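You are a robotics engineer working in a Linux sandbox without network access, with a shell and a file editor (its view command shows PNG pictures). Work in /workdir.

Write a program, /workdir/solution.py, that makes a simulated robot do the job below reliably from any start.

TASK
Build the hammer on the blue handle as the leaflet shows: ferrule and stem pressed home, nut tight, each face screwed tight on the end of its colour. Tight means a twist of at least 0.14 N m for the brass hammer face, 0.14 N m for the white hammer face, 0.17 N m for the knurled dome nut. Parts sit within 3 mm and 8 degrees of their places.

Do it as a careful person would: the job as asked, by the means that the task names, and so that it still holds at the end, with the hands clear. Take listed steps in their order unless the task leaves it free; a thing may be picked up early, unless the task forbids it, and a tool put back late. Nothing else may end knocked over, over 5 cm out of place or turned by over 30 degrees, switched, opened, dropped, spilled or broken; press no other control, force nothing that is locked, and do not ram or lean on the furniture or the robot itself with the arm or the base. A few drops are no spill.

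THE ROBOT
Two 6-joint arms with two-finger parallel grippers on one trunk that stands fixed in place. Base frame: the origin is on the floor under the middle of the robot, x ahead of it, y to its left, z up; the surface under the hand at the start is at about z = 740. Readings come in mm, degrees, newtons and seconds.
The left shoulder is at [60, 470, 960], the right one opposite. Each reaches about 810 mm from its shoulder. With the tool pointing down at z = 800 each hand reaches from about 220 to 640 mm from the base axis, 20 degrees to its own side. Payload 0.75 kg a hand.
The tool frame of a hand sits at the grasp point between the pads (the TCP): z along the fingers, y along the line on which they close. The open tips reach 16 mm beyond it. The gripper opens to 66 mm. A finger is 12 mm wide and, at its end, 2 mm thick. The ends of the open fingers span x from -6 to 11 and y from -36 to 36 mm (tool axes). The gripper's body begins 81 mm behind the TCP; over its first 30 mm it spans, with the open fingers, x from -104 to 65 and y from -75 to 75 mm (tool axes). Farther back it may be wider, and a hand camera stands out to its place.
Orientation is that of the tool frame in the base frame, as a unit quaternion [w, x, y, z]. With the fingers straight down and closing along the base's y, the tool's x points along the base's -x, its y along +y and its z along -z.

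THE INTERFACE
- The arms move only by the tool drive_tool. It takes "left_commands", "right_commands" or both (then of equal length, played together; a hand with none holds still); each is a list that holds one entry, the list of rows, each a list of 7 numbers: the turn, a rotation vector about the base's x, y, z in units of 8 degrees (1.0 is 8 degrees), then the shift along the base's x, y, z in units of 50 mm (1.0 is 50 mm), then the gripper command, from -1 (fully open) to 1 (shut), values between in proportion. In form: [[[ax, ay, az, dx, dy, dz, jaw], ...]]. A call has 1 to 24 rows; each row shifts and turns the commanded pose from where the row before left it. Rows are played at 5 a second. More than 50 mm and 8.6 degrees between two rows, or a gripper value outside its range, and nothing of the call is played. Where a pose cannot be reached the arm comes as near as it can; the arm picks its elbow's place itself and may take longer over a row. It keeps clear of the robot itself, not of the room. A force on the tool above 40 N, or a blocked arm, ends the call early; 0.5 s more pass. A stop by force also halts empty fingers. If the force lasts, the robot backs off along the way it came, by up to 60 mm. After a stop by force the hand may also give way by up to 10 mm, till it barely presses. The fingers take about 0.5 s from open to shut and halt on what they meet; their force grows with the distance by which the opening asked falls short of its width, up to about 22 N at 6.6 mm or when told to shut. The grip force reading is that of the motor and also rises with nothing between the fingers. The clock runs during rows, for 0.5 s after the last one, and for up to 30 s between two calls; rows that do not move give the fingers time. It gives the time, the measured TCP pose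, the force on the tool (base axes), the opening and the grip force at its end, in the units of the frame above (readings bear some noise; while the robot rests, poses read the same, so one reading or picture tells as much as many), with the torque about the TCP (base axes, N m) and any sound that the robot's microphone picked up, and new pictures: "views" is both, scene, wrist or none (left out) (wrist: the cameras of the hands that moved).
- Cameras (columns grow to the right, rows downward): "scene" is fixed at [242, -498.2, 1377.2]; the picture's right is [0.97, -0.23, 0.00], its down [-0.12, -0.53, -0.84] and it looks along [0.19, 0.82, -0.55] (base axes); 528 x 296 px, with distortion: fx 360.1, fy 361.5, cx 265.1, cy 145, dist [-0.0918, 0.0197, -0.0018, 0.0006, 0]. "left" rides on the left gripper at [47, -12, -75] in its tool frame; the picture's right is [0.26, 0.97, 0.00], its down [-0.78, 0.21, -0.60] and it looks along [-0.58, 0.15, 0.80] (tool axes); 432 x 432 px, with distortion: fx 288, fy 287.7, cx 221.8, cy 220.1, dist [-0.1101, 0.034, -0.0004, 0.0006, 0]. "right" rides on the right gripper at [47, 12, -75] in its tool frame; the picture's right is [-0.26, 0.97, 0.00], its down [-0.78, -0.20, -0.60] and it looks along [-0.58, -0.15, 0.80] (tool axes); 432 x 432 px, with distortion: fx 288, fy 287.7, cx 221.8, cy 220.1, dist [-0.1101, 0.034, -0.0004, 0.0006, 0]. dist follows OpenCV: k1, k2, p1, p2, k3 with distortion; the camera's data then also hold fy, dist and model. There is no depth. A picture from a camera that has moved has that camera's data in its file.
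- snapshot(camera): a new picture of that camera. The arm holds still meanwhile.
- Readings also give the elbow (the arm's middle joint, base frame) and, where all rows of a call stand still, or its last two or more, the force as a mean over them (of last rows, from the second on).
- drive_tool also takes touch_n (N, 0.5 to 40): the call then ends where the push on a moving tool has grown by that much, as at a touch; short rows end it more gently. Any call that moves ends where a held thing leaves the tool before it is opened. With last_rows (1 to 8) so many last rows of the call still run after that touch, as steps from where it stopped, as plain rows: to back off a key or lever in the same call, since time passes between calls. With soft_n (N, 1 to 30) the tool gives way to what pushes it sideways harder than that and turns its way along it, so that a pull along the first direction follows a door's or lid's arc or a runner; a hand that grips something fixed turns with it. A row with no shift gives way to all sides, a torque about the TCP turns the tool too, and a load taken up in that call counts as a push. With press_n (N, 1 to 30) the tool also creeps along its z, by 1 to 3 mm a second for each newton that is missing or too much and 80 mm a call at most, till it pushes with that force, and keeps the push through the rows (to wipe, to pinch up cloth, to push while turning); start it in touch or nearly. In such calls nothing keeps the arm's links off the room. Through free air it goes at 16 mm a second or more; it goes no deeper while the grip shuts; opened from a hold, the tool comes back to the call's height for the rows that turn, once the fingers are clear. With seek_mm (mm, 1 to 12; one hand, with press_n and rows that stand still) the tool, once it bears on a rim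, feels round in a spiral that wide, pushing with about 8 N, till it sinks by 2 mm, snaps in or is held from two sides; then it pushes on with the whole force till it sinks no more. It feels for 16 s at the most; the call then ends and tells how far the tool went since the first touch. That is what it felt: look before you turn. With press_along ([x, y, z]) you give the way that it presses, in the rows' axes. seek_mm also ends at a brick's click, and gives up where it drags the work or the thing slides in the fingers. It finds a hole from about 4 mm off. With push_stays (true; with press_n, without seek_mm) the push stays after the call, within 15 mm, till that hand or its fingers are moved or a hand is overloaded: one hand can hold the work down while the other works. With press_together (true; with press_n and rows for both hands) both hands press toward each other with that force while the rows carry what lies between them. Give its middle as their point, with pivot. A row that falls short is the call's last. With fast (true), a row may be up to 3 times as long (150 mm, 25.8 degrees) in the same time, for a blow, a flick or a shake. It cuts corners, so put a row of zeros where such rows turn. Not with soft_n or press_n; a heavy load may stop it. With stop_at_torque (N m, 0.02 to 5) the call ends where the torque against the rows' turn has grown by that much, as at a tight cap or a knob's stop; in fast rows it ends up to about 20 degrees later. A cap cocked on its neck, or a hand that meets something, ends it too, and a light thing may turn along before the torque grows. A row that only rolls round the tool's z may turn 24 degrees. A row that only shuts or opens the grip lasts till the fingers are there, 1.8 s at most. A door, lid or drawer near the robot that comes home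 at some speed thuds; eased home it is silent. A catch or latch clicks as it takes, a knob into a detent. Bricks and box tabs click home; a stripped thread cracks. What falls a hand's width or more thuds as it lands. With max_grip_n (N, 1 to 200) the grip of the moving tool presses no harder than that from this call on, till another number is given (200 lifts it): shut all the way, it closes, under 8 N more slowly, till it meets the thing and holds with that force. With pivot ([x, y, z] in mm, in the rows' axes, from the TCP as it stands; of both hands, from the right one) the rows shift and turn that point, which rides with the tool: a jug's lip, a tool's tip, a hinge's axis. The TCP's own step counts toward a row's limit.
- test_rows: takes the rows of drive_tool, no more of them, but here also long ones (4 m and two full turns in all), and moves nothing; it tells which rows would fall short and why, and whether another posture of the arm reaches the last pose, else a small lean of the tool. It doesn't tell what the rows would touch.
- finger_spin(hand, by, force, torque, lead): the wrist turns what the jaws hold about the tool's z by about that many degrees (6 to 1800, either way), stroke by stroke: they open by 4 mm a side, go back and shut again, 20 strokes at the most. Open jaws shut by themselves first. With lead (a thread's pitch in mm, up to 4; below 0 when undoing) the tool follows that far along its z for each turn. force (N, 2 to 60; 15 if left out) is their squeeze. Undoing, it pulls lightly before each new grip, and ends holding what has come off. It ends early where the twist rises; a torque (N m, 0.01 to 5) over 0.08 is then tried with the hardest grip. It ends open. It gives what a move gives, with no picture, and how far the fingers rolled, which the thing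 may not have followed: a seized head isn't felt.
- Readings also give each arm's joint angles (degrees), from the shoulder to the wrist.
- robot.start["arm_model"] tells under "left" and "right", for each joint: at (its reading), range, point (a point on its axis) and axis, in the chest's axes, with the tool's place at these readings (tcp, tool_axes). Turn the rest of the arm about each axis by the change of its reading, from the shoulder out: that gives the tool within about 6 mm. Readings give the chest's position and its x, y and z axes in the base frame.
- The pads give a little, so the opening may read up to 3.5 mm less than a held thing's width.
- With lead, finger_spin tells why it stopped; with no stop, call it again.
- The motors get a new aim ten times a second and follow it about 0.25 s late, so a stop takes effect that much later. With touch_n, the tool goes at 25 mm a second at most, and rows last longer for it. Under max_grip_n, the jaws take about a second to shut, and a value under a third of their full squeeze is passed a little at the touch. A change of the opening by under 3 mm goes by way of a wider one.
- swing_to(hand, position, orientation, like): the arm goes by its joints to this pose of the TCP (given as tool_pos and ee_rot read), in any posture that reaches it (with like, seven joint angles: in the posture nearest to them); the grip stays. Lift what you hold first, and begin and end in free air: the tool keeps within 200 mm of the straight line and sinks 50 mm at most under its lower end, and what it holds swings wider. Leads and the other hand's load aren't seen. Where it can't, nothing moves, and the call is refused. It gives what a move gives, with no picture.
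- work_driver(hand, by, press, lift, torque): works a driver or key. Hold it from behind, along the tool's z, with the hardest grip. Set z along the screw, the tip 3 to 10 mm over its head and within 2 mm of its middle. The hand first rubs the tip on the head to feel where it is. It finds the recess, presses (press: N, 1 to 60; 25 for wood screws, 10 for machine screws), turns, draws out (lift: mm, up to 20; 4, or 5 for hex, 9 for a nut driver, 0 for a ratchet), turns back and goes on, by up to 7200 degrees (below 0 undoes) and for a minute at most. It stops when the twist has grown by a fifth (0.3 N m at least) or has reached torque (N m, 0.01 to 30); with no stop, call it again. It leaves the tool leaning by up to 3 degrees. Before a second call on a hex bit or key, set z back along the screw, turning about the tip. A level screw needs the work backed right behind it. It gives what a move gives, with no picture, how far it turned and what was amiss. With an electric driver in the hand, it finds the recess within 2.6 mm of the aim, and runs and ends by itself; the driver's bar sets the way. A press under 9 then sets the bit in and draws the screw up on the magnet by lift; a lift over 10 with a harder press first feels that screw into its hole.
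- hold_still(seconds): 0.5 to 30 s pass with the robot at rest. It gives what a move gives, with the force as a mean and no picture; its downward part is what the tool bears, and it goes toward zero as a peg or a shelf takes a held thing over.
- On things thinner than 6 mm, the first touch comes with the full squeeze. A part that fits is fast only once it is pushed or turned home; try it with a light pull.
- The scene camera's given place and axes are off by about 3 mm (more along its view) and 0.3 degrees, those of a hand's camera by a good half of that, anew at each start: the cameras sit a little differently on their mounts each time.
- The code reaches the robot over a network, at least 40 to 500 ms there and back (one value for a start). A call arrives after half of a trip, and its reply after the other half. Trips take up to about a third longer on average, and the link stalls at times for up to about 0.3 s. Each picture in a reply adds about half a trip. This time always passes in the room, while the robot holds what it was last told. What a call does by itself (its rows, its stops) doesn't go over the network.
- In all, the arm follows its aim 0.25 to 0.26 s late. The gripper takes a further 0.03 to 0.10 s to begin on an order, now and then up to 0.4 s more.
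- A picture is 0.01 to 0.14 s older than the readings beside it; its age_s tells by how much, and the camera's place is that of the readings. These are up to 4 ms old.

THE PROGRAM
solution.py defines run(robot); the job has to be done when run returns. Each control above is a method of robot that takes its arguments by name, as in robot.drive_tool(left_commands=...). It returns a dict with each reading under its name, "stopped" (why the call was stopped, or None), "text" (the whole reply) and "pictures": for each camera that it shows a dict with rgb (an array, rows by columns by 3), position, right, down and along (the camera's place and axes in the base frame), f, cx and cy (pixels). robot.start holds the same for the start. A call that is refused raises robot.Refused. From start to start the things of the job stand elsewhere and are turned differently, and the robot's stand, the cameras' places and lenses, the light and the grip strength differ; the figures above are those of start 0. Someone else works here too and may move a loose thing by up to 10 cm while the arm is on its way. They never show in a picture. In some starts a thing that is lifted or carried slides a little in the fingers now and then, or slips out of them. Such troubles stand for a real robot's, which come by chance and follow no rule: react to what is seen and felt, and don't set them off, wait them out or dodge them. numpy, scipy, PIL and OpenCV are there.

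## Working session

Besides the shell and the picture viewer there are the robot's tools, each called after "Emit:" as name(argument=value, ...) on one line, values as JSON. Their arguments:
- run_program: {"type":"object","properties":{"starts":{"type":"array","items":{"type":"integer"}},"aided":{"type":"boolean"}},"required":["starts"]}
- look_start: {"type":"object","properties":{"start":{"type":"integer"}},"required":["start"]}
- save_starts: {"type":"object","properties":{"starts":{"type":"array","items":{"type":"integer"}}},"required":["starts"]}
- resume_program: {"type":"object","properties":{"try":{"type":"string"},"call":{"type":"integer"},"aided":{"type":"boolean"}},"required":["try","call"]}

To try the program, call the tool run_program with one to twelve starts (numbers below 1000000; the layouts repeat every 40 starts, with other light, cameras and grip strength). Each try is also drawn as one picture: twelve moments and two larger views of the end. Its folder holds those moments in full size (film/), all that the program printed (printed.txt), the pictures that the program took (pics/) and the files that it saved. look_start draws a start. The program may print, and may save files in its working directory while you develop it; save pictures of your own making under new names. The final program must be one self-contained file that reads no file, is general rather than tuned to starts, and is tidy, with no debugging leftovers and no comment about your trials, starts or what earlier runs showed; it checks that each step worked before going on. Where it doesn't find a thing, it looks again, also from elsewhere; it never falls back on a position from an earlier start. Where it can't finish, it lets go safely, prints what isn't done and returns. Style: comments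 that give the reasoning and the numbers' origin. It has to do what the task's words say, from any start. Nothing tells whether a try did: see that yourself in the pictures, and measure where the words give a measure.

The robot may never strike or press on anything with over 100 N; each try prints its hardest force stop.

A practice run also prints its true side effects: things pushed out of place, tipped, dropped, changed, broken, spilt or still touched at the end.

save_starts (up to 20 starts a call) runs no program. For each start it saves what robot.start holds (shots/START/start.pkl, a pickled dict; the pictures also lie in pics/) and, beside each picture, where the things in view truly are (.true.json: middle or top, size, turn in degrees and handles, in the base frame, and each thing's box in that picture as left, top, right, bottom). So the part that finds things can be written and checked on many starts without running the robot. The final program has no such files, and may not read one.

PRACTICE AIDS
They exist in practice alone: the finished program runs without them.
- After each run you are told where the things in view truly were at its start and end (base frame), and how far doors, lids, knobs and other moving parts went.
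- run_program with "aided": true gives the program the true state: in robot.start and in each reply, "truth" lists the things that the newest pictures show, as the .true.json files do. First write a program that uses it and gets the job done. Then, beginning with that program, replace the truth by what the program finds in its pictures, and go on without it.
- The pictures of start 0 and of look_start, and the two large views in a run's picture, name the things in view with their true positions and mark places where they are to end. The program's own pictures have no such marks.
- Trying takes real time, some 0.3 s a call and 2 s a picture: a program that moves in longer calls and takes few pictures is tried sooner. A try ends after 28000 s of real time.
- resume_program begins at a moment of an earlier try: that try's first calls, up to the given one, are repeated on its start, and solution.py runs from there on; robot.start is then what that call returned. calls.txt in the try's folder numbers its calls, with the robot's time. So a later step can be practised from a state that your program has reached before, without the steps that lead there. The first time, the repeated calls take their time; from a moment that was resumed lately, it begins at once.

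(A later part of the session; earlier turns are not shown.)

```bash
cd /workdir && cat src/c_vision.py src/d_linkage.py
```

```text
# -------------------------------------------------------------------------------------- vision

class View:
    """One picture, the pose of its camera, and the solids that may stand in the way."""

    def __init__(self, picture):
        self.rgb = np.asarray(picture["rgb"])
        self.focal = np.array([picture["f"], picture.get("fy", picture["f"])])
        self.centre = np.array([picture["cx"], picture["cy"]])
        self.distortion = np.array(picture.get("dist", np.zeros(5)), float)
        self.pose = frame(picture["position"], picture["along"], picture["right"])
        self.size = np.array(self.rgb.shape[1::-1])
        self.screens, self.fingers = [], []  # the fingers are kept in the camera's own frame

    @property
    def eye(self):
        return self.pose[:3, 3]

    def pixels(self, local):
        """Pixels of points in the camera's frame; far outside the picture for those behind it."""
        x, y = np.moveaxis(local[..., :2] / np.maximum(local[..., 2:], 1e-3), -1, 0).clip(-3, 3)
        k1, k2, p1, p2, k3 = self.distortion
        r2 = np.minimum(x * x + y * y, 1.6)
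        gain = 1 + r2 * (k1 + r2 * (k2 + r2 * k3))
        return self.centre + self.focal * np.stack([x * gain + 2 * p1 * x * y + p2 * (r2 + 2 * x * x),
                                                    y * gain + 2 * p2 * x * y + p1 * (r2 + 2 * y * y)], axis=-1)

    def project(self, points):
        return self.pixels((points - self.eye) @ self.pose[:3, :3])

    def rays(self, pixels):
        matrix = np.r_[np.c_[np.diag(self.focal), self.centre], [Z]]
        flat = cv2.undistortPoints(pixels.reshape(-1, 1, 2).astype(float), matrix, self.distortion)[:, 0]
        return unit(np.c_[flat, np.ones(len(flat))] @ self.pose[:3, :3].T).reshape(pixels.shape[:-1] + (3,))

    def sees(self, points, screens=()):
        pixels = self.project(points)
        seen = np.all((pixels > 4) & (pixels < self.size - 5), axis=-1)
        for solid in (*[finger.moved(self.pose) for finger in self.fingers], *self.screens, *screens):
            seen[seen] = ~solid.hides(self.eye, points[seen], 0.8)
        return seen

    def normals(self, points, directions):
        along = unit(self.project(points + 0.1 * directions) - self.project(points))
        return np.stack([-along[..., 1], along[..., 0]], axis=-1)

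    @cached_property
    def light(self):
        """The picture with its gamma undone: only there does blur leave an edge in its place."""
        return ((self.rgb / 255.0) ** 2.2).astype(np.float32)

    @cached_property
    def channels(self):
        """Log brightness and log colour ratios, whose steps do not depend on light or colour cast."""
        red, green, blue = np.moveaxis(np.log(cv2.GaussianBlur(self.rgb.astype(np.float32), (0, 0), 0.7) + 12), 2, 0)
        return {BRIGHTER: (red + green) / 2, BLUER: 2 * (blue - red),
                GREENER: 3 * green - 1.5 * (red + blue), REDDER: red - blue}

    @cached_property
    def contours(self):
        """Each pixel's edge as a vector up to 1 long, at twice the angle of its normal, so that signs drop out."""
        root = cv2.GaussianBlur(np.sqrt(self.light), (0, 0), 0.8)
        across, down = cv2.Sobel(root, -1, 1, 0) / 8, cv2.Sobel(root, -1, 0, 1) / 8
        doubled = np.dstack([(across ** 2 - down ** 2).sum(axis=2), 2 * (across * down).sum(axis=2)])
        size = norm(doubled, axis=2)
        # Set against grain and against its strongest neighbour, so a strong edge is no wider than a weak one.
        return doubled / (cv2.dilate(size, np.ones((3, 3))) + 0.015 ** 2)[..., None]

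    def edges(self, pixels, normals, channels, reach):
        """How far along each normal the best edge within reach lies, and its strength (0 to 1)."""
        offset, strength = np.zeros(len(pixels)), np.zeros(len(pixels))
        for channel in np.unique(channels):
            these = channels == channel
            at, normal, span, rough, sure = pixels[these], normals[these], reach, 0.0, 1.0
            if channel != ANY:
                step = profile_steps(self.channels[channel], at, normal, reach)[0][..., 0]
                rough, sure = best_peak(step, step / 0.1, reach)
                at, span = at + normal * rough[:, None], 2
            step, level = profile_steps(self.light, at, normal, span)
            step = norm(step, axis=2)
            # Grain grows with the root of the light; 0.08 is some five times what it gives.
            fine, clear = best_peak(step, step / (np.sqrt(level.mean(axis=2)) + 0.05) / 0.08, span)
            offset[these], strength[these] = rough + fine, np.sqrt(sure * clear) if channel != ANY else clear
        return offset, strength


def sample(image, pixels):
    """The picture's values at a two-dimensional array of pixels."""
    pixels = pixels.astype(np.float32)
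    values = cv2.remap(image, pixels[..., 0], pixels[..., 1], cv2.INTER_LINEAR, borderMode=cv2.BORDER_REPLICATE)
    return np.atleast_3d(values)


def profile_steps(image, pixels, normals, reach):
    """The change per pixel and the level along each normal, at half pixels, over 3 pixels' width."""
    line_pixels = pixels[:, None] + np.arange(-reach - 1, reach + 1.1, 0.5)[:, None] * normals[:, None]
    aside = np.stack([-normals[:, 1], normals[:, 0]], axis=1)[:, None]
    profile = sum(sample(image, line_pixels + k * aside) for k in (-1, 0, 1)) / 3
    return profile[:, 2:] - profile[:, :-2], profile[:, 1:-1]


def best_peak(step, strength, reach):
    places = np.arange(-reach, reach + 0.1, 0.5)
    before, here, after = step[:, :-2], step[:, 1:-1], step[:, 2:]
    strength = np.where((here >= before) & (here > after), strength[:, 1:-1].clip(0, 2), 0)
    pick = np.arange(len(step)), (strength * np.exp(-(places / reach) ** 2)).argmax(axis=1)
    bend = np.minimum(before[pick] - 2 * here[pick] + after[pick], -1e-9)
    return places[pick[1]] + (0.25 * (before[pick] - after[pick]) / bend).clip(-1, 1), strength[pick].clip(0, 1)


class Fit:
    """Moves a shape till its outline lies on the edges in the views.

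    The move is a twist about the pivot, whose covariance is known beforehand. After the fit,
    pose is the shape's, move the twist, information what the pictures alone say about it,
    count the number of outline points in sight, and support the share of them on an edge.
    """
    NOISE = 0.5  # px; twice the scatter of single edge points, as neighbours share their errors

    def __init__(self, shape, start, views, covariance, reaches, pivot=None, screens=(), first=None):
        pivot = start if pivot is None else pivot
        prior = inv(covariance)
        self.pose = start if first is None else first
        self.move = untwist(inv(pivot) @ self.pose @ inv(start) @ pivot)
        for reach in reaches:
            moved_pivot = pivot @ shift(self.move[:3])
            slopes, offsets, strengths = joined([self.measure(shape, v, moved_pivot, reach, screens) for v in views])
            step, scale = np.zeros(6), max(reach / 4, 0.5)
            for _ in range(4):
                miss = offsets - slopes @ step
                weights = strengths / (1 + (miss / scale) ** 2) / max(self.NOISE, scale) ** 2
                self.information = slopes.T @ (slopes * weights[:, None])
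                step = np.linalg.solve(self.information + prior, slopes.T @ (weights * offsets) - prior @ self.move)
            self.move = np.r_[self.move[:3] + step[:3], untwist(turn(step[3:]) @ turn(self.move[3:]))[3:]]
            self.pose = pivot @ twist(self.move) @ inv(pivot) @ start
        self.count = len(offsets)
        self.support = np.sum(strengths * np.exp(-(offsets - slopes @ step) ** 2 / 2)) / max(self.count, 1)
        self.covariance = inv(self.information + prior)

    def measure(self, shape, view, pivot, reach, screens):
        """For each outline point in sight: its pixel shift per unit of twist, and the edge near it."""
        points, directions, channels = shape.outline(apply(inv(self.pose), view.eye))
        points, directions = apply(self.pose, points), directions @ self.pose[:3, :3].T
        seen = view.sees(points, screens)
        if not seen.any():
            return np.zeros((0, 6)), np.zeros(0), np.zeros(0)
        points = points[seen]
        pixels, normals = view.project(points), view.normals(points, directions[seen])
        nudged = apply(pivot @ NUDGES @ inv(pivot), points)
        slopes = np.sum((view.project(nudged) - pixels) * normals, axis=2).T / NUDGE
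        return (slopes, *view.edges(pixels, normals, channels[seen], reach))


NUDGE = 0.01
NUDGES = twist(NUDGE * np.eye(6))


def scan(shape, poses, offsets, views, blur=1.0):
    """For each pose, shifted by each offset: how well the shape's outline lies along contours (up to 1)."""
    scores, counts = np.zeros((len(poses), len(offsets))), np.full((len(poses), 1), 10.0)
    for view in views:
        contours = cv2.GaussianBlur(view.contours, (0, 0), blur)
        for k, start in enumerate(poses):
            points, directions, _ = shape.outline(apply(inv(start), view.eye))
            points, directions = apply(start, points), directions @ start[:3, :3].T
            seen = view.sees(points)
            if seen.any():
                u, v = view.normals(points[seen], directions[seen]).T
                found = sample(contours, view.project(points[seen] + offsets[:, None]))
                scores[k] += found[..., 0] @ (u * u - v * v) + found[..., 1] @ (2 * u * v)
                counts[k] += seen.sum()
    return scores / counts


def peaks(scores, poses, offsets, count):
    """The best poses of a scan that differ from one another by 3 mm or 12 degrees."""
    found = []
    for flat in np.argsort(-scores, axis=None)[:400]:
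        candidate = shift(offsets[flat % len(offsets)]) @ poses[flat // len(offsets)]
        if all(norm((candidate - other)[:3] * (10, 10, 10, 1)) > 3 for other in found):
            found.append(candidate)
            if len(found) == count:
                break
    return found


def search_near(shape, start, views, covariance, pivot=None):
    """A fit that first scans round the start, twice as far as the covariance suggests."""
    offsets = grid(*[np.linspace(-2, 2, 1 + 2 * int(2 * d)) * d * (d >= 0.5) for d in np.sqrt(np.diag(covariance)[:3])])
    offsets = offsets @ (start if pivot is None else pivot)[:3, :3].T
    starts = [start, *peaks(scan(shape, [start], offsets, views), [start], offsets, 3)]
    return max((Fit(shape, start, views, covariance, (4, 3, 2, 2), pivot, first=first) for first in starts),
               key=lambda fit: fit.support)


def spread(mm, degrees):
    """The covariance of a pose that may be that far off; each is one number or three."""
    return np.diag(np.r_[np.broadcast_to(mm, 3), np.broadcast_to(degrees, 3)] ** 2.0)


def best_camera(view, cameras, blur):
    """Of many poses of the camera, the one from which the bench's outline best matches the picture."""
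    slopes = np.zeros((len(view.channels) + 1, *(view.size[::-1] + 2), 2), np.float32)
    for channel, image in view.channels.items():
        slope = np.dstack([cv2.Sobel(image, -1, 1, 0), cv2.Sobel(image, -1, 0, 1)]) / 8
        size = norm(slope, axis=2, keepdims=True)
        slopes[channel, 1:-1, 1:-1] = cv2.GaussianBlur(slope * size / (size ** 2 + 0.01), (0, 0), blur)
    points, directions, channels = Bench.outline(cameras[:, :3, 3].mean(axis=0))
    scores = []
    for some in np.array_split(inv(cameras), len(cameras) // 1000 + 1):
        pixels = view.pixels(apply(some, points))
        along = unit(view.pixels(apply(some, points + directions)) - pixels)
        u, v = np.moveaxis(np.clip(np.rint(pixels).astype(int) + 1, 0, view.size + 1), -1, 0)
        slope = slopes[channels, v, u]
        scores.append(np.sum(slope[..., 1] * along[..., 0] - slope[..., 0] * along[..., 1], axis=1))
    return cameras[np.concatenate(scores).argmax()]


def find_bench(view, table_height):
    """The bench's pose in the frame of the view's camera pose, with the fit that proves it."""
    middle, camera = np.array([450.0, 0.0, 0.0]), view.pose
    # First all that the arms can reach, then the neighbourhood of the best match.
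    for span, step, blur in (((250, 350, 30), (12, 12, 5), 3), ((12, 12, 5), (3, 3, 1), 1.5)):
        places = middle + grid(*[np.arange(-a, a + 1, b) for a, b in zip(span, step)])
        benches = shift(places * (1, 1, 0) + Z * (table_height - TABLE_Z)) @ turn(Z, places[:, 2])
        bench = camera @ inv(best_camera(view, inv(benches) @ camera, blur))
        middle = untwist(bench)[[0, 1, 5]]
    return Fit(Bench, bench, [view], spread((10, 10, 3), (0.3, 0.3, 2)), (4, 3, 2))
# ---------------------------------------------------------------------------------- kinematics
# Both arms are alike. The link sizes are those of robot.start["arm_model"]; the angles here all
# count counter-clockwise about the link's own z or y, and poses are taken from the shoulder.

UPPER_ARM, FOREARM, WRIST_TO_TCP = np.array([60.0, 0.0, 300.0]), 300.0, 199.7
# The joints' ranges less a margin. The elbow stays short of straight (11), the wrist's bend away
# from 0, where its two rolls swap, and the upper arm does not lean back into the robot's stand.
JOINT_LOW = np.array([-100.0, -14.0, 28.0, -168.0, 14.0, -168.0])
JOINT_HIGH = np.array([100.0, 68.0, 160.0, 168.0, 119.0, 168.0])


def links(joints):
    """The poses of upper arm, forearm and tool."""
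    a = np.moveaxis(np.asarray(joints, float), -1, 0)
    upper = turn(Z, a[0]) @ turn(Y, a[1])
    fore = upper @ shift(UPPER_ARM) @ turn(Y, a[2]) @ turn(Z, a[3])
    return upper, fore, fore @ shift(FOREARM * Z) @ turn(Y, a[4]) @ turn(Z, a[5]) @ shift(WRIST_TO_TCP * Z)


def joints_for(tool):
    """The angles that give this pose with the elbow up; beyond reach the elbow comes out just past its limit."""
    wrist = tool[..., :3, 3] - WRIST_TO_TCP * tool[..., :3, 2]
    length, crank = norm(UPPER_ARM), np.arctan2(UPPER_ARM[0], UPPER_ARM[2])
    bend = np.arccos(((norm(wrist, axis=-1) ** 2 - length ** 2 - FOREARM ** 2) / (2 * length * FOREARM)).clip(-1, 0.978))
    lean = (np.arctan2(norm(wrist[..., :2], axis=-1), wrist[..., 2])
            - np.arctan2(FOREARM * np.sin(bend), length + FOREARM * np.cos(bend)))
    arm = np.degrees([np.arctan2(wrist[..., 1], wrist[..., 0]), lean - crank, bend + crank])
    rest = turn(Y, -arm[1] - arm[2]) @ turn(Z, -arm[0]) @ tool
    hand = np.degrees([np.arctan2(rest[..., 1, 2], rest[..., 0, 2]), np.arccos(np.clip(rest[..., 2, 2], -1, 1)),
                       np.arctan2(rest[..., 2, 1], -rest[..., 2, 0])])
    return np.moveaxis(np.r_[arm, hand], 0, -1)


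def leeway(joints):
    """How far the joint nearest to its limit is from it."""
    return np.minimum(joints - JOINT_LOW, JOINT_HIGH - joints).min(axis=-1)


class Calibration:
    """Where an arm's tool truly is in the bench frame, learnt from its camera's sightings of the bench.

    The error has 18 parts: a twist of the shoulder, a zero for each joint and a twist of the tool.
    """
    PRIOR = np.diag(np.r_[15, 15, 15, 0.7, 0.7, 2, 1, 1, 1, 4, 4, 4, 1.5, 1.5, 2.5, 0.3, 0.3, 0.3] ** -2.0)
    REST = spread(0.4, 0.08)  # what those parts leave unexplained

    def __init__(self, shoulder):
        self.shoulder = shoulder
        self.error, self.covariance = np.zeros(18), inv(self.PRIOR)
        self.sightings = []

    def links(self, joints, error=None):
        error = self.error if error is None else error
        root = self.shoulder @ twist(error[..., :6])
        upper, fore, tool = links(joints + error[..., 6:12])
        return root @ upper, root @ fore, root @ tool @ twist(error[..., 12:])

    def tool(self, joints, error=None):
        return self.links(joints, error)[2]

    def joints(self, tool):
        root = self.shoulder @ twist(self.error[:6])
        return joints_for(inv(root) @ tool @ inv(twist(self.error[12:]))) - self.error[6:12]

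    def slopes(self, joints):
        """The tool's twist, in its own frame, per unit of each part of the error."""
        nudged = self.tool(joints[..., None, :], self.error + NUDGE * np.eye(18))
        return np.swapaxes(untwist(inv(self.tool(joints))[..., None, :, :] @ nudged), -1, -2) / NUDGE

    def doubt(self, joints):
        """The covariance of the tool's pose."""
        slopes = self.slopes(joints)
        return slopes @ self.covariance @ slopes.T + self.REST

    def add(self, joints, tool, information):
        """Takes in one sighting. One that disagrees with the others loses its weight."""
        self.sightings.append((joints, tool, np.linalg.solve(np.eye(6) + information @ self.REST, information)))
        joints, tools, information = map(np.array, zip(*self.sightings))
        for tolerance in (1e4, 100, 15, 15):
            miss, slopes = untwist(inv(self.tool(joints)) @ tools), self.slopes(joints)
            surprise = np.einsum("ni,nij,nj->n", miss, information, miss)
            weighted = information @ slopes / (1 + surprise / tolerance)[:, None, None]
            self.covariance = inv(np.einsum("nij,nik->jk", slopes, weighted) + self.PRIOR)
            self.error = self.error + self.covariance @ (np.einsum("ni,nij->j", miss, weighted) - self.PRIOR @ self.error)
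```

```bash
cd /workdir && cat src/e_arm.py
```

```text
# ---------------------------------------------------------------------------------------- arms

WIDE_OPEN = 66
SWINGS = np.arange(-24, 25, 4)  # degrees by which a part may have swung between the pads


class Arm:
    """One arm with its gripper and camera. Poses given to it are true ones, in the bench frame."""
    # By how much each joint's command leads it when it comes to rest from a falling and from a
    # rising move. Friction and weight cause this; the arm refines the numbers with every move.
    LEAD = np.array([[-0.25, -1.8, -0.9, -0.15, -0.2, -0.3], [0.25, -0.5, -0.4, 0.15, 0.2, 0.3]])
    FOREARM_POINTS, LINK_RADIUS = np.outer(np.linspace(0, FOREARM, 9), Z), 45
    UPPER_SOLID = Solid.box((-45, 105), (-50, 50), (0, 345))
    FORE_SOLID = Solid.box((-45, 45), (-45, 45), (-30, FOREARM + 30))
    TRAVEL_GAP = 25
    STIFFNESS = np.array([43, 265, 227, 10, 37, 10])  # N m per radian, from force readings against leads

    def __init__(self, cell, name, shoulder):
        self.cell, self.name, self.shoulder = cell, name, shoulder
        self.calibration = Calibration(inv(cell.bench) @ shoulder)
        self.command = None  # the posture that the robot was told to take up
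        self.lead, self.rising = self.LEAD.copy(), np.zeros(6, int)
        self.jaw = -1.0
        self.mount = inv(self.read_pose) @ View(cell.reply["pictures"][name]).pose
        self.views = deque(maxlen=7)
        self.held, self.grip = None, None  # the part in the hand, and its pose in the tool frame

    # Readings

    def reading(self, key):
        return np.array(self.cell.reply[f"{self.name}_{key}"])

    @property
    def read_pose(self):
        return pose(Rotation.from_quat(np.roll(self.reading("ee_rot"), -1)).as_matrix(), self.reading("tool_pos"))

    @property
    def joints(self):
        return joints_for(inv(self.shoulder) @ self.read_pose)

    @property
    def tool(self):
        return self.calibration.tool(self.joints)

    @property
    def opening(self):
        return float(self.reading("gripper_width"))

    @property
    def resistance(self):
        """The torque against a clockwise roll, the wrist's own friction included."""
        return -self.reading("torque") @ self.read_pose[:3, 2]

    @property
    def has_lost_hold(self):
        """Whether the fingers have shut further than they can on what they held, even at its very edge."""
        return self.held is not None and self.opening < 0.6 * self.held.width - 1.5

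    @property
    def other(self):
        return next(arm for arm in self.cell.arms if arm is not self)

    # Room to move

    @property
    def load(self):
        """The solids of the loose part in the hand, in the tool frame."""
        return [solid.moved(self.grip) for solid in self.held.solids] if self.held and not self.held.mounted else []

    def solids(self, joints=None):
        upper, fore, tool = self.calibration.links(self.joints if joints is None else joints)
        return ([solid.moved(tool) for solid in Hand.at(round(self.opening)).solids + self.load]
                + [self.UPPER_SOLID.moved(upper), self.FORE_SOLID.moved(fore)])

    def clearance(self, joints, solids, opening=None, load=()):
        """The least gap between the solids and forearm, hand or load (points in the tool frame)."""
        _, fore, tool = self.calibration.links(joints)
        points, berth = Hand.at(round(self.opening if opening is None else opening)).skin
        points, berth = np.vstack([points, *load]), np.r_[berth, np.zeros(len(load))]
        batches = np.array_split(tool.reshape(-1, 4, 4), tool.size // 3000 + 1)  # all at once would fill the memory
        hand = [(gaps(apply(some, points), solids, self.TRAVEL_GAP + 6) - berth).min(axis=-1) for some in batches]
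        arm = gaps(apply(fore, self.FOREARM_POINTS), solids, self.TRAVEL_GAP + self.LINK_RADIUS + 1) - self.LINK_RADIUS
        return np.minimum(np.concatenate(hand).reshape(arm.shape[:-1]), arm.min(axis=-1))

    def awkwardness(self, tools, solids, opening):
        """A cost for each column of tool poses, passed one after the other; infinite where they cannot be."""
        joints = self.calibration.joints(tools)
        slack, gap = leeway(joints).min(axis=0), np.full(joints.shape[1], -99.0)
        slack[np.ptp(joints, axis=0).max(axis=1) > 90] = -1  # the wrist would flip on the way
        if np.any(slack > 0):
            gap[slack > 0] = self.clearance(joints[:, slack > 0], solids, opening).min(axis=0)
        cost = risk(gap) + np.exp(-slack.clip(0) / 6) + sweep(joints[0], self.joints) / 4000
        return np.where(gap > -0.5, cost, np.inf)

    def route(self, goal):
        """Joint postures that lead to the goal clear of everything; less clear only near the two ends."""
        start, solids = self.joints, self.cell.solids() + self.other.solids()
        load = apply(self.grip, self.held.skin) if self.held else ()
        ends = np.array([start, goal])
        solids += [Bench.unseen] * bool(self.clearance(ends, [Bench.unseen], load=load).min() >= self.TRAVEL_GAP - 3)
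        end_gaps = self.clearance(ends, solids, load=load)

        def is_free(a, b, widening=0.15, berth=self.TRAVEL_GAP):
            path = np.linspace(a, b, int(sweep(a, b) / (0.8 * berth)) + 3)
            needed = np.min(end_gaps - 2 + widening * sweep(path[:, None], ends), axis=1).clip(None, berth)
            return all(np.all(self.clearance(path[k::3], solids, load=load) >= needed[k::3]) for k in range(3))

        if is_free(start, goal):
            return [goal]
        random, tools = self.cell.random, self.calibration.tool(ends)
        steps, aside = shift(np.outer([30, 70, 120, 190], Z)), shift(np.r_[circle(45, 0, 6)[0], circle(45, 150, 6)[0]])
        away = self.calibration.joints(np.r_[np.r_[steps, aside][:, None] @ tools, tools @ inv(steps)[:, None]])
        about = start + random.random((100, 1)) * (goal - start) + random.normal((0, -15, 0, 0, 0, 0), 18, (100, 6))
        stops = np.r_[away.reshape(-1, 6), about].clip(JOINT_LOW, JOINT_HIGH)
        stops = np.r_[ends, stops[self.clearance(stops, solids, load=load) >= min(*end_gaps, self.TRAVEL_GAP)]]
        # A part that falls can roll a good 100 mm, so it is carried well inside the table's edge where possible.
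        exposed = np.interp(self.calibration.tool(stops)[:, 0, 3] - TABLE_EDGE, (0, 130), (2, 0)) * bool(self.held)
        lengths = (sweep(stops[:, None], stops) + 40) * (1 + exposed[:, None] + exposed)
        for demands in ((0.15,), (0.02,), (0.02, 8)):
            chain = shortest_chain(lengths.copy(), lambda i, j: is_free(stops[i], stops[j], *demands))
            if chain:
                return list(stops[chain[1:]])
        raise Trouble(f"the {self.name} arm finds no free way")

    # Motion

    def play(self, commands, rest=0):
        """Sends commanded postures as rows, then that many rows of rest."""
        commands = np.array([self.command, *commands])
        poses = links(commands)[2]
        turns = untwist(poses[1:] @ inv(poses[:-1]))[:, 3:] / 8
        rows = np.r_[np.c_[turns, np.diff(poses[:, :3, 3], axis=0) / 50], np.zeros((rest, 6))]
        rows = np.diff((np.cumsum(rows, axis=0) / 2).round(3) * 2, axis=0, prepend=0)
        rows = np.c_[rows, np.full(len(rows), self.jaw)]
        self.command = commands[-1]
        for some in np.array_split(rows, (len(rows) - 1) // 24 + 1):
            reply = self.cell.call("drive_tool", **{f"{self.name}_commands": [some.tolist()]})
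            if reply["stopped"] or "out of reach" in reply["text"]:
                self.cell.relax()
                raise Stopped(reply["stopped"] or f"the {self.name} arm fell short")
        if self.jaw == 1 and self.has_lost_hold:
            raise Stopped(f"the {self.held.name} is no longer in the {self.name} hand")

    def follow(self, postures, mm=40.0, degrees=7.0, rest=3, free=True):
        """Moves through joint postures at that much a row, with each joint's command leading it."""
        start, commands, command = self.joints, [], self.command
        path = paced(np.array([start, *postures]), mm, degrees)
        extreme, moving = start, np.zeros(6, bool)
        for joints in path:
            moves = abs(joints - extreme) > 0.08
            self.rising = np.where(moves, joints > extreme, self.rising)
            extreme, moving = np.where(moves, joints, extreme), moving | moves
            wanted = np.where(moving, joints + self.lead[self.rising, range(6)], command)
            commands += list(paced(np.array([command, wanted]), 48, 8.3))
            command = wanted
        self.play(commands, rest)
        if free:
            self.learn_lead(start)

    def learn_lead(self, start):
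        side, now = (self.rising, range(6)), self.joints
        surplus = (self.command - now).clip(self.LEAD[0] - 0.8, self.LEAD[1] + 0.8) - self.lead[side]
        # A joint that stuck tells only that it needs at least this lead.
        surplus[(abs(now - start) < 0.06) & ((surplus > 0) != self.rising)] = 0
        surplus /= 2  # the motors' aims scatter by a third of a degree
        self.lead[side] += surplus
        # After a long move it is the weight that has changed, which shifts both leads alike.
        self.lead[1 - self.rising, range(6)] += surplus * min(sweep(start, now) / 60, 1)
        band = np.diff(self.lead, axis=0)[0].clip(*np.outer((0.4, 2), np.diff(self.LEAD, axis=0)))
        self.lead[1 - self.rising, range(6)] = self.lead[side] - (2 * self.rising - 1) * band

    def travel(self, goal):
        """Goes to a pose or a posture by a free way. If it has hold of the hammer, it lets go first."""
        if self.held and self.held.mounted:
            self.release()
        goal = self.calibration.joints(goal) if np.ndim(goal) == 2 else np.asarray(goal, float)
        self.follow(self.route(goal), rest=4)

    def glide(self, goal, mm=10.0, free=True):
        """Goes to a pose on the straight way."""
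        self.follow(self.calibration.joints(between(self.tool, goal, np.linspace(0.1, 1, 10))), mm, 4, free=free)

    def roll(self, degrees, rest=1):
        """Rolls the wrist alone. Rows that do nothing else may be 24 degrees long."""
        self.play(np.linspace(self.command, self.command + degrees * np.eye(6)[5], int(abs(degrees) / 23) + 2)[1:], rest)

    def relax(self):
        """Tells the arm to stay as it is. Unlike rows, this sets the commanded posture outright."""
        self.command = self.joints + self.lead.mean(axis=0)
        goal = self.shoulder @ links(self.command)[2]
        self.cell.call("swing_to", hand=self.name, position=goal[:3, 3].tolist(),
                       orientation=np.roll(Rotation.from_matrix(goal[:3, :3]).as_quat(), 1).tolist(),
                       like=self.reading("joint angles").tolist())

    def place(self, point, line):
        """Where a point of the tool is in a pose's frame, and its shift there for a degree of each joint."""
        here, *moved = apply(inv(line) @ self.calibration.tool(self.joints + np.eye(7, 6, -1) / 10), point)
        return here, 10 * (moved - here).T

    def level(self, point, line):
        return apply(inv(line) @ self.tool, point)[2]

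    def bend(self, point, line):
        """The turn of the wrist that brings the point onto the pose's z axis; the wrist sticks least."""
        here, slopes = self.place(point, line)
        return np.r_[0, 0, 0, np.linalg.lstsq(slopes[:2, 3:5], -here[:2], rcond=0.2)[0].clip(-1.5, 1.5), 0]

    def settle(self, point, goal, across, along):
        """Nudges a point of the tool to a pose's origin, to within so much across and along that pose's z.

        Each nudge lands with a millimetre's scatter, so it takes a few. The shoulder, which sticks
        most, is left slack between its two leads, or else the scatter would make it creep on.
        """
        shares = np.array([0.25, 0, 0.4, 1, 1, 0])
        for patience in (1, 1, 1, 1, 1.2, 1.4, 1.6, 1.8, 2):
            miss, slopes = self.place(point, goal)
            if norm(miss[:2]) < across * patience and abs(miss[2]) < along * patience:
                break
            command = self.command + shares * np.linalg.lstsq(slopes * shares, -miss * (0.8, 0.8, 0.6), rcond=0.1)[0]
            command[1] = self.joints[1] + self.lead[:, 1].mean()
            self.play([command.clip(*(self.joints + self.lead + [[-1.2], [1.2]]))], rest=1)

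    def stroke(self, point, line):
        """The joints' turns that take the point 1 mm down the pose's z axis: by the shoulder alone where it can."""
        slopes = self.place(point, line)[1]
        if angle(slopes[:, 1], -Z) < 12:
            return np.eye(6)[1] / -slopes[2, 1]
        return self.calibration.joints(shift(-line[:3, 2]) @ self.tool) - self.joints

    def advance(self, point, line, level):
        """A short move along the pose's z axis, till the point would be at that level."""
        way = self.level(point, line) - level
        self.follow([self.joints + way * self.stroke(point, line)], 5, free=False)

    def peck(self, point, line, way):
        """Draws back that far, corrects the aim while clear, and comes on again."""
        back = -way * self.stroke(point, line)
        back += np.sign(back) * (abs(back) > 0.1) * np.diff(self.lead, axis=0)[0]
        bend = 0.7 * self.bend(point, line)
        self.play(self.command + np.outer([0.5, 1, 1, 1, 1, 0.45, 0.2, 0], back) + np.outer([0, 0, 0, 1, 1, 1, 1, 1], bend), 2)

    def push(self, point, line, newtons):
        """Presses down the pose's z axis. Each joint is wound up by its share, so the tool keeps its lean."""
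        torques = -newtons * np.degrees(self.place(point, line)[1][2]) / 1000
        wind = np.degrees(torques / self.STIFFNESS)
        goal = self.joints + wind + self.lead.mean(axis=0) + np.diff(self.lead, axis=0)[0] * wind.clip(-0.5, 0.5)
        self.play(np.linspace(self.command, goal, 5)[1:], rest=2)

    def open(self, width):
        self.jaw = 1 - 2 * min(width, WIDE_OPEN) / WIDE_OPEN
        self.play([self.command], rest=2)

    def release(self):
        """Lets go, and draws back along the fingers till they are clear."""
        part = self.held
        self.open(max(self.opening, part.widest) + 14)
        self.held = None
        self.glide(self.tool @ shift(-part.approach * Z))

    # Sight

    def fingers_in_view(self, opening):
        return [finger.moved(inv(self.mount)) for finger in Hand.at(round(opening)).fingers]

    def snapshot(self):
        view = View(self.cell.call("snapshot", camera=self.name)["pictures"][self.name])
        view.joints, view.pose, view.screens = self.joints, self.tool @ self.mount, self.other.solids()
        view.fingers = self.fingers_in_view(self.opening)
        self.views.append(view)
        return view

    def look(self):
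        """A picture, which also refines the calibration."""
        view = self.snapshot()
        self.sight_bench(view)
        return view

    def sight_bench(self, view):
        tool, doubt = self.calibration.tool(view.joints), self.calibration.doubt(view.joints)
        view.pose, reaches = tool @ self.mount, (4, 2, 2)
        slack = np.sqrt(np.trace(doubt[3:, 3:]) + np.trace(doubt[:3, :3]) / 25)  # 5 mm look like a degree
        if slack > 0.5:
            span = min(3 * slack, 10)
            pans = np.arange(-span, span, 0.75)
            view.pose = best_camera(view, view.pose @ turn(grid(pans, pans, pans[::2])), 3)
            tool, doubt, reaches = view.pose @ inv(self.mount), spread(2 * span, span / 2), (10, 7, 4, 2, 2)
        fit = Fit(Bench, np.eye(4), [view], 9 * doubt, reaches, tool, self.cell.loose_solids() + self.cell.hammer_solids())
        if fit.count * fit.support > 15 and fit.support > 0.45:
            self.calibration.add(view.joints, inv(fit.pose) @ tool, fit.information)
        for earlier in self.views:
            earlier.pose = self.calibration.tool(earlier.joints) @ self.mount
        return fit

    def sight_load(self):
        """Sees how the part lies in the fingers: it may have slid along the pads or swung between them."""
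        part, view = self.held, self.look()
        hold = apply(inv(self.grip), (Hand.PAD_X, 0, part.depth)) * Z
        pivot = self.tool @ shift(apply(self.grip, hold))
        shows_lean = not (part.torque and is_upright(self.grip))  # on a closed end, a lean looks like a shift
        poses = pivot @ turn(Y, SWINGS if shows_lean else [0]) @ inv(pivot) @ self.tool @ self.grip
        slides = grid(np.arange(-8, 8, 0.7), [0], np.arange(-6, part.approach / 3.5, 0.7)) @ pivot[:3, :3].T
        starts = [self.tool @ self.grip, *peaks(scan(part.shape, poses, slides, [view]), poses, slides, 6)]
        freedom = spread((2, 0.5, 2), (3, 4, 2) if shows_lean else 0.7)
        # Bright metal has many false edges, so a change has to be seen the better the bigger it is.
        fit = max((Fit(part.shape, start, [view], freedom, (4, 3, 2, 2), pivot) for start in starts),
                  key=lambda fit: fit.support - 0.03 * norm(apply(fit.pose, hold) - pivot[:3, 3]) ** 0.5
                  - 0.005 * angle(fit.pose[:3, 2], starts[0][:3, 2]))
        pads = apply(inv(fit.pose) @ self.tool, grid((0, 8), [0], (5, Hand.TIP - 2)))
        if fit.support > 0.55 and gaps(pads, part.solids, 3).min() < 2:  # it must still lie between the pads
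            self.grip = inv(self.tool) @ fit.pose
        return fit

    def find_mount(self, views):
        """Finds the camera's true place on the hand by the open fingers, which are in every picture."""
        hand, bare = Hand.at(WIDE_OPEN), [copy(view) for view in views]
        for view in bare:
            view.pose, view.screens, view.fingers = self.mount, [], []
        given, offsets = np.eye(4), grid(*[np.arange(-7, 7.1, 0.7)] * 3)
        fit = max((Fit(hand, given, bare, spread(3, 0.3), (8, 4, 2, 2), self.mount, first=first)
                   for first in peaks(scan(hand, [given], offsets, bare, 2), [given], offsets, 3)), key=lambda fit: fit.support)
        if fit.support < 0.65:  # one finger alone gives about 0.5, both 0.9
            raise Trouble(f"the {self.name} camera does not make out its fingers")
        self.mount = inv(fit.pose) @ self.mount
        for view in views:
            view.fingers = self.fingers_in_view(WIDE_OPEN)


def risk(gap):
    """The cost of passing that close. A unit of cost stands for about one failure in a hundred."""
    return 20 * np.exp(-np.maximum(gap, -1) / 2)


def sweep(a, b):
    """About how far the hand's farthest-moving point goes between two postures."""
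    return norm((a - b) * (9, 9, 7, 3.5, 3.5, 2), axis=-1)  # mm for each degree of each joint


def shortest_chain(lengths, is_free):
    """The stops from 0 to 1: the shortest chain is tried, and a blocked leg struck out, till one is free."""
    known_free = set()
    for _ in range(400):
        before, chain = dijkstra(lengths, indices=0, return_predecessors=True)[1], [1]
        while chain[0] > 0:
            chain.insert(0, before[chain[0]])
        if chain[0] < 0:
            break
        for leg in zip(chain, chain[1:]):
            if leg not in known_free and not is_free(*leg):
                lengths[leg] = lengths[leg[::-1]] = 0
                break
            known_free.add(leg)
        else:
            return chain
    return None


def paced(postures, mm, degrees):
    """Postures along a path, the first left out, with at most that much tool motion between them."""
    dense = np.concatenate([np.linspace(a, b, int(sweep(a, b) / 15) + 2) for a, b in zip(postures, postures[1:])])
    tools = links(dense)[2]
    steps = untwist(inv(tools[:-1]) @ tools[1:])
    rows = np.r_[0, np.cumsum(np.maximum(norm(steps[:, :3], axis=1) / mm, norm(steps[:, 3:], axis=1) / degrees))]
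    marks = np.linspace(0, rows[-1], int(rows[-1]) + 2)[1:]
    return np.stack([np.interp(marks, rows, column) for column in dense.T], axis=1)
```

```bash
cd /workdir && cat src/f_parts.py src/g_cell.py src/l_job.py
```

```text
# --------------------------------------------------------------------------------------- parts
# A grip is a part's pose in the tool frame. Its pitch is the hand's lean from the part's axis:
# 0 from above, 180 from below. With an upright grip a part can be mounted or stood down; with
# an overturned one it is handed to the other hand.

UPRIGHT, OVERTURNED = np.arange(-50, 51, 10), np.r_[-165:-89:15, 90:181:15]


def pitch_of(grip):
    return angle(grip[..., :3, 2], -Z)


def is_upright(grip):
    return (pitch_of(grip) < 65) & (abs(angle(grip[..., :3, 2], Y) - 90) < 20)


class Part:
    """A part of the hammer.

    seat: its pose on the handle. ledges: how far before the seat it can catch on an edge.
    hold: the height and the width of the part where the pads meet it, and how far beyond the TCP that is.
    screw: how far before the seat its thread takes, that thread's lead, and the torque that counts as tight.
    pose: where it was last seen or left; None while that is unknown. last_pose: the one before it went missing.
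    mishaps: how often since then it has not been where it was thought to be.
    """

    def __init__(self, name, shape, seat, ledges, hold, snaps=False, screw=(0, 0, 0), solids=None):
        self.name, self.shape, self.seat, self.ledges, self.snaps = name, shape, seat, ledges, snaps
        self.thread, self.lead, self.torque = screw
        self.hold, self.width, self.depth = hold[0] * Z, hold[1], hold[2]
        self.middle = shape.length / 2 * Z
        self.solids = solids or [Solid.cylinder(shape.radius, (0, shape.length))]
        self.skin = np.concatenate([solid.skin(8) for solid in self.solids])
        self.widest = 2 * self.skin[self.skin[:, 2] > hold[0], 0].max()  # what the open fingers pass over
        self.approach = 33 + shape.length - hold[0]  # from so far off the fingertips are well clear of it
        self.pose, self.last_pose, self.mounted, self.gap, self.mishaps = None, None, False, 0.0, 0
        # For each way to grip it: the grip, and a cost for how poor it is. Rolls leave its shape as it is.
        if shape is HEAD:
            self.rolls = np.eye(4)[None]
            ways = [(self.grip(pitch) @ turn(Z, flat), 0) for pitch, flat in grid(UPRIGHT, (90, -90))]
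            self.take_overs = np.array([grip for grip, _ in ways if pitch_of(grip) < 35])
            ways += [(self.barrel_grip(*way), 1.5) for way in grid((-35, -18, 18, 35), (90, -90), range(-135, 136, 15))]
        else:
            self.rolls = turn(Z, np.arange(0, 360, 7.5))
            # Round a thin part there is no room for four fingers, so the hand that takes it over grips higher.
            self.take_overs = self.grip(0) @ shift(-min(shape.length - hold[0] - 5, 22) * (self.width < 20) * Z) @ self.rolls
            ways = [(self.grip(pitch), 0) for pitch in UPRIGHT]
            # On its side it may squirt out of the fingertips, so a deeper grip is better.
            ways += [(shift(-deeper * Z) @ self.grip(pitch) @ shift(5 * (shape is SLEEVE) * Z), 0.3 * (not deeper))
                     for pitch, deeper in grid(OVERTURNED, (0, 3))]
        if shape not in (HEAD, STEM):
            ways += [(self.rim_grip(pitch, skew), 1.5 + (skew / 10) ** 2)
                     for pitch, skew in grid((*range(-40, 41, 10), *range(150, 211, 10)), range(-14, 15, 7))]
        self.grips, self.grip_costs = map(np.array, zip(*ways))

    @property
    def place(self):
        """Its pose on the handle, where it may still be a gap away from its seat."""
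        return self.seat @ shift(self.gap * Z)

    def overturned(self, at):
        return at @ shift(2 * self.middle) @ turn(Y, 180)

    def grip(self, pitch):
        """A part that is to be screwed lies near the axis of the wrist's roll, any other in the pads' middle."""
        aside = 0.8 if pitch == 0 and self.torque else Hand.PAD_X
        return shift((aside, 0, self.depth)) @ turn(Y, 180 + pitch) @ shift(-self.hold)

    def barrel_grip(self, pitch, flat, skew):
        """A makeshift for a head that has fallen: a round end can be gripped however it lies, and leaves the flats free."""
        return (shift((Hand.PAD_X, 0, 12)) @ turn(Y, 180 + pitch) @ shift(18.5 * np.sign(pitch) * X)
                @ turn(Z, flat) @ turn(Y, skew) @ shift(-self.middle))

    def rim_grip(self, pitch, skew):
        """A makeshift to get the part out of a tight spot: the higher fingertip is 5 mm below its rim."""
        rims = self.shape.outside[self.shape.outside[:, 0] > 0.9 * self.shape.radius, 1]
        height, depth = rims.max() - 3 if pitch < 90 else 3, Hand.TIP - 2 - self.shape.radius * np.radians(abs(skew))
        return shift((Hand.PAD_X, 0, depth)) @ turn(X, skew) @ turn(Y, 180 + pitch) @ shift(-height * Z)


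def make_holds():
    """The two places where a hand steadies the hammer from the side: its handle, and the flats of its head."""
    handle = Part("handle", HANDLE, np.eye(4), [], (112, 28, 8))
    flats = Part("head", HEAD, shift(190.7 * Z), [], (12, 28, Hand.TIP))
    for hold, rolls in ((handle, handle.rolls), (flats, turn(Z, [90, -90]))):
        hold.mounted, hold.approach = True, 70
        hold.grips = np.concatenate([hold.grip(side * pitch) @ rolls for side, pitch in grid((1, -1), range(70, 101, 10))])
    return handle, flats


def make_parts():
    """The parts in the leaflet's order. Each seat is the top of what comes before."""
    stem = [Solid.cylinder(7, (0, 30)), Solid.cylinder(13.5, (30, 33)), Solid.cylinder(5, (33, 104))]
    head = [Solid.box((-14, 14), (-25, 25), (0, 26)), Solid.box((-4, 4), (-32, 32), (9, 17))]
    white_end, brass_end = shift(190.7 * Z) @ [WHITE_END, BRASS_END]
    return [Part("ferrule", FERRULE, shift(141.5 * Z), [12], (7, 27.9, 13.6), snaps=True),
            Part("stem", STEM, shift(123.6 * Z), [30], (44, 9.8, 11), snaps=True, solids=stem),
            Part("sleeve", SLEEVE, shift(156.7 * Z), [71, 57], (20, 17, 9)),
            Part("head", HEAD, shift(190.7 * Z), [37, 23], (14, 28, 8.5), solids=head),
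            Part("nut", NUT, shift(216.7 * Z), [10.6], (6, 23.7, 12.5), screw=(8, 1.25, 0.17)),
            Part("brass face", BRASS_FACE, brass_end, [7.8], (8.7, 28, 10.5), screw=(4.6, 1.25, 0.14)),
            Part("white face", WHITE_FACE, white_end, [7.5], (8.7, 28, 10.5), screw=(4, 1.0, 0.14))]
# ---------------------------------------------------------------------------------------- cell

class Cell:
    """The robot, and all that is known of what stands round it."""
    # Upper arm upright, forearm level and turned a little inward, hand down: high and out of the way.
    PARK = {"left": (-15, 0, 85, 0, 80, 0), "right": (15, 0, 85, 0, 80, 0)}

    def __init__(self, robot):
        self.robot, self.reply, self.sounds, self.commands_known = robot, robot.start, [], False
        self.parts, self.lids, self.random = make_parts(), [], np.random.default_rng(0)
        self.views = []  # the pictures from above that still show things as they lie
        self.handle, self.flats = make_holds()
        self.hammer = np.eye(4)  # its pose: it can spin and lean in its block
        self.leaflet = Leaflet.stood(LIP[0][1] + 10)  # as near as it can be, till it is seen
        self.bench = find_bench(View(robot.start["pictures"]["scene"]), 740).pose
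        chest = np.array(robot.start["chest position"])
        self.arms = [Arm(self, name, shift(chest + robot.start["arm_model"][name]["point"][1]))
                     for name in ("left", "right")]

    def call(self, control, **arguments):
        try:
            reply = getattr(self.robot, control)(**arguments)
        except self.robot.Refused as refusal:
            raise Trouble(f"{control} was refused: {refusal}") from refusal
        self.reply = {**self.reply, **reply}
        self.sounds += re.findall("[a-z]+", str(reply.get("heard") or ""))
        return reply

    def relax(self):
        """A stop of either arm changes the commanded postures of both, so both are set anew."""
        self.commands_known = False
        for arm in self.arms:
            arm.relax()
        self.commands_known = True

    @property
    def missing(self):
        return [part for part in self.parts if part.pose is None and not part.mounted and not self.holder_of(part)]

    @property
    def loose(self):
        return [part for part in self.parts if part.pose is not None and not part.mounted and not self.holder_of(part)]

    def holder_of(self, part):
        return next((arm for arm in self.arms if arm.held is part), None)

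    def forget(self, part):
        part.pose, part.last_pose, part.mounted, part.gap, part.mishaps = None, part.pose, False, 0.0, 0
        self.views = []

    def loose_solids(self, but=()):
        return [solid.moved(part.pose) for part in self.loose if part not in but for solid in part.solids]

    def hammer_solids(self, before=None):
        """The hammer as it stands, or as it will stand when that part's turn comes."""
        parts = self.parts[:self.parts.index(before)] if before else [part for part in self.parts if part.mounted]
        solids = [Bench.handle, Bench.neck] + [solid.moved(part.place) for part in parts for solid in part.solids]
        return [solid.moved(self.hammer) for solid in solids]

    def surroundings(self, but=(), sink=0.0):
        """All but the hammer and the arms. Fingertips may come nearer to the floors by the sink."""
        deck = Solid.box((-300, 190), (-650, 650), (700, 838)).moved(inv(self.bench))  # carries the arms
        floors = [floor.moved(shift(-sink * Z)) for floor in Bench.floors + self.lids]
        return [deck, Leaflet.solid.moved(self.leaflet), *floors, *Bench.fixtures, *self.loose_solids(but)]

    def solids(self):
        return self.surroundings() + self.hammer_solids()

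    def height(self, points):
        """The level of what is under these points."""
        level = np.full(points.shape[:-1], TABLE_Z)
        for solid in Bench.floors + self.lids + [Bench.lip, Bench.block, Bench.holder]:
            top = solid.corners[:, 2].max()
            level = np.where(solid.distance(points * (1, 1, 0) + (top - 0.1) * Z) < 0, np.maximum(level, top), level)
        return level

    def screens(self):
        """What can hide a loose part."""
        return [Bench.board.moved(shift(-2 * Z)), Bench.lip, Bench.block, Bench.holder, *self.hammer_solids()]

    def park(self, arm):
        if sweep(arm.joints, self.PARK[arm.name]) > 30:
            arm.travel(self.PARK[arm.name])
# ------------------------------------------------------------------------------------- the job

def recover(cell):
    """Gets both hands clear of the hammer after trouble. A hand that still has a loose part keeps it."""
    if not cell.commands_known:
        cell.relax()
    for arm in sorted(cell.arms, key=lambda arm: arm.held not in cell.parts):  # the steadying hand lets go last
        part = arm.held
        if part and part.mounted:
            part.mishaps += arm.has_lost_hold
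            arm.release()
        elif part:
            seat = cell.hammer @ part.seat
            foot = arm.place(apply(arm.grip, part.middle), seat)[0] - part.middle  # whichever way up it is
            way_out = part.ledges[0] + HOVER - foot[2] if norm(foot[:2]) < 15 and foot[2] > -10 else 0
            if arm.has_lost_hold:
                cell.forget(part)
                part.mounted = way_out > 0  # it may have dropped into place, so the hammer is looked at first
                arm.release()
            elif way_out > 0:
                arm.glide(shift(way_out * seat[:3, 2]) @ arm.tool)


def persist(step, cell, *arguments, tries=12):
    """Does a step, and takes it up again from how things then stand if it runs into trouble. Tells whether it worked."""
    for _ in range(tries):
        try:
            recover(cell)
            step(cell, *arguments)
            return True
        except (Trouble, ArithmeticError, LookupError, ValueError) as trouble:  # a state past reckoning is trouble too
            print(f"Trouble: {trouble}")
            cell.commands_known = False
    return False


def clear_away(cell, arm):
    """Leaves the hand empty and out of the way."""
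    if arm.held:
        put_down(arm)
    cell.park(arm)


def run(robot):
    cell = Cell(robot)
    undone = list(cell.parts)
    if persist(survey, cell):
        for part in cell.parts[1:]:
            persist(lay_ready, cell, part, tries=3)
        for part in cell.parts:
            if persist(screw_on if part.torque else slide_on, cell, part):
                undone.remove(part)
            elif not (part.torque and part.mounted):  # the screwed parts do not rest on one another
                break
    for arm in cell.arms:
        persist(clear_away, cell, arm, tries=3)
    print(f"Not done: {', '.join(part.name for part in undone)}." if undone else "The hammer is built.")
```

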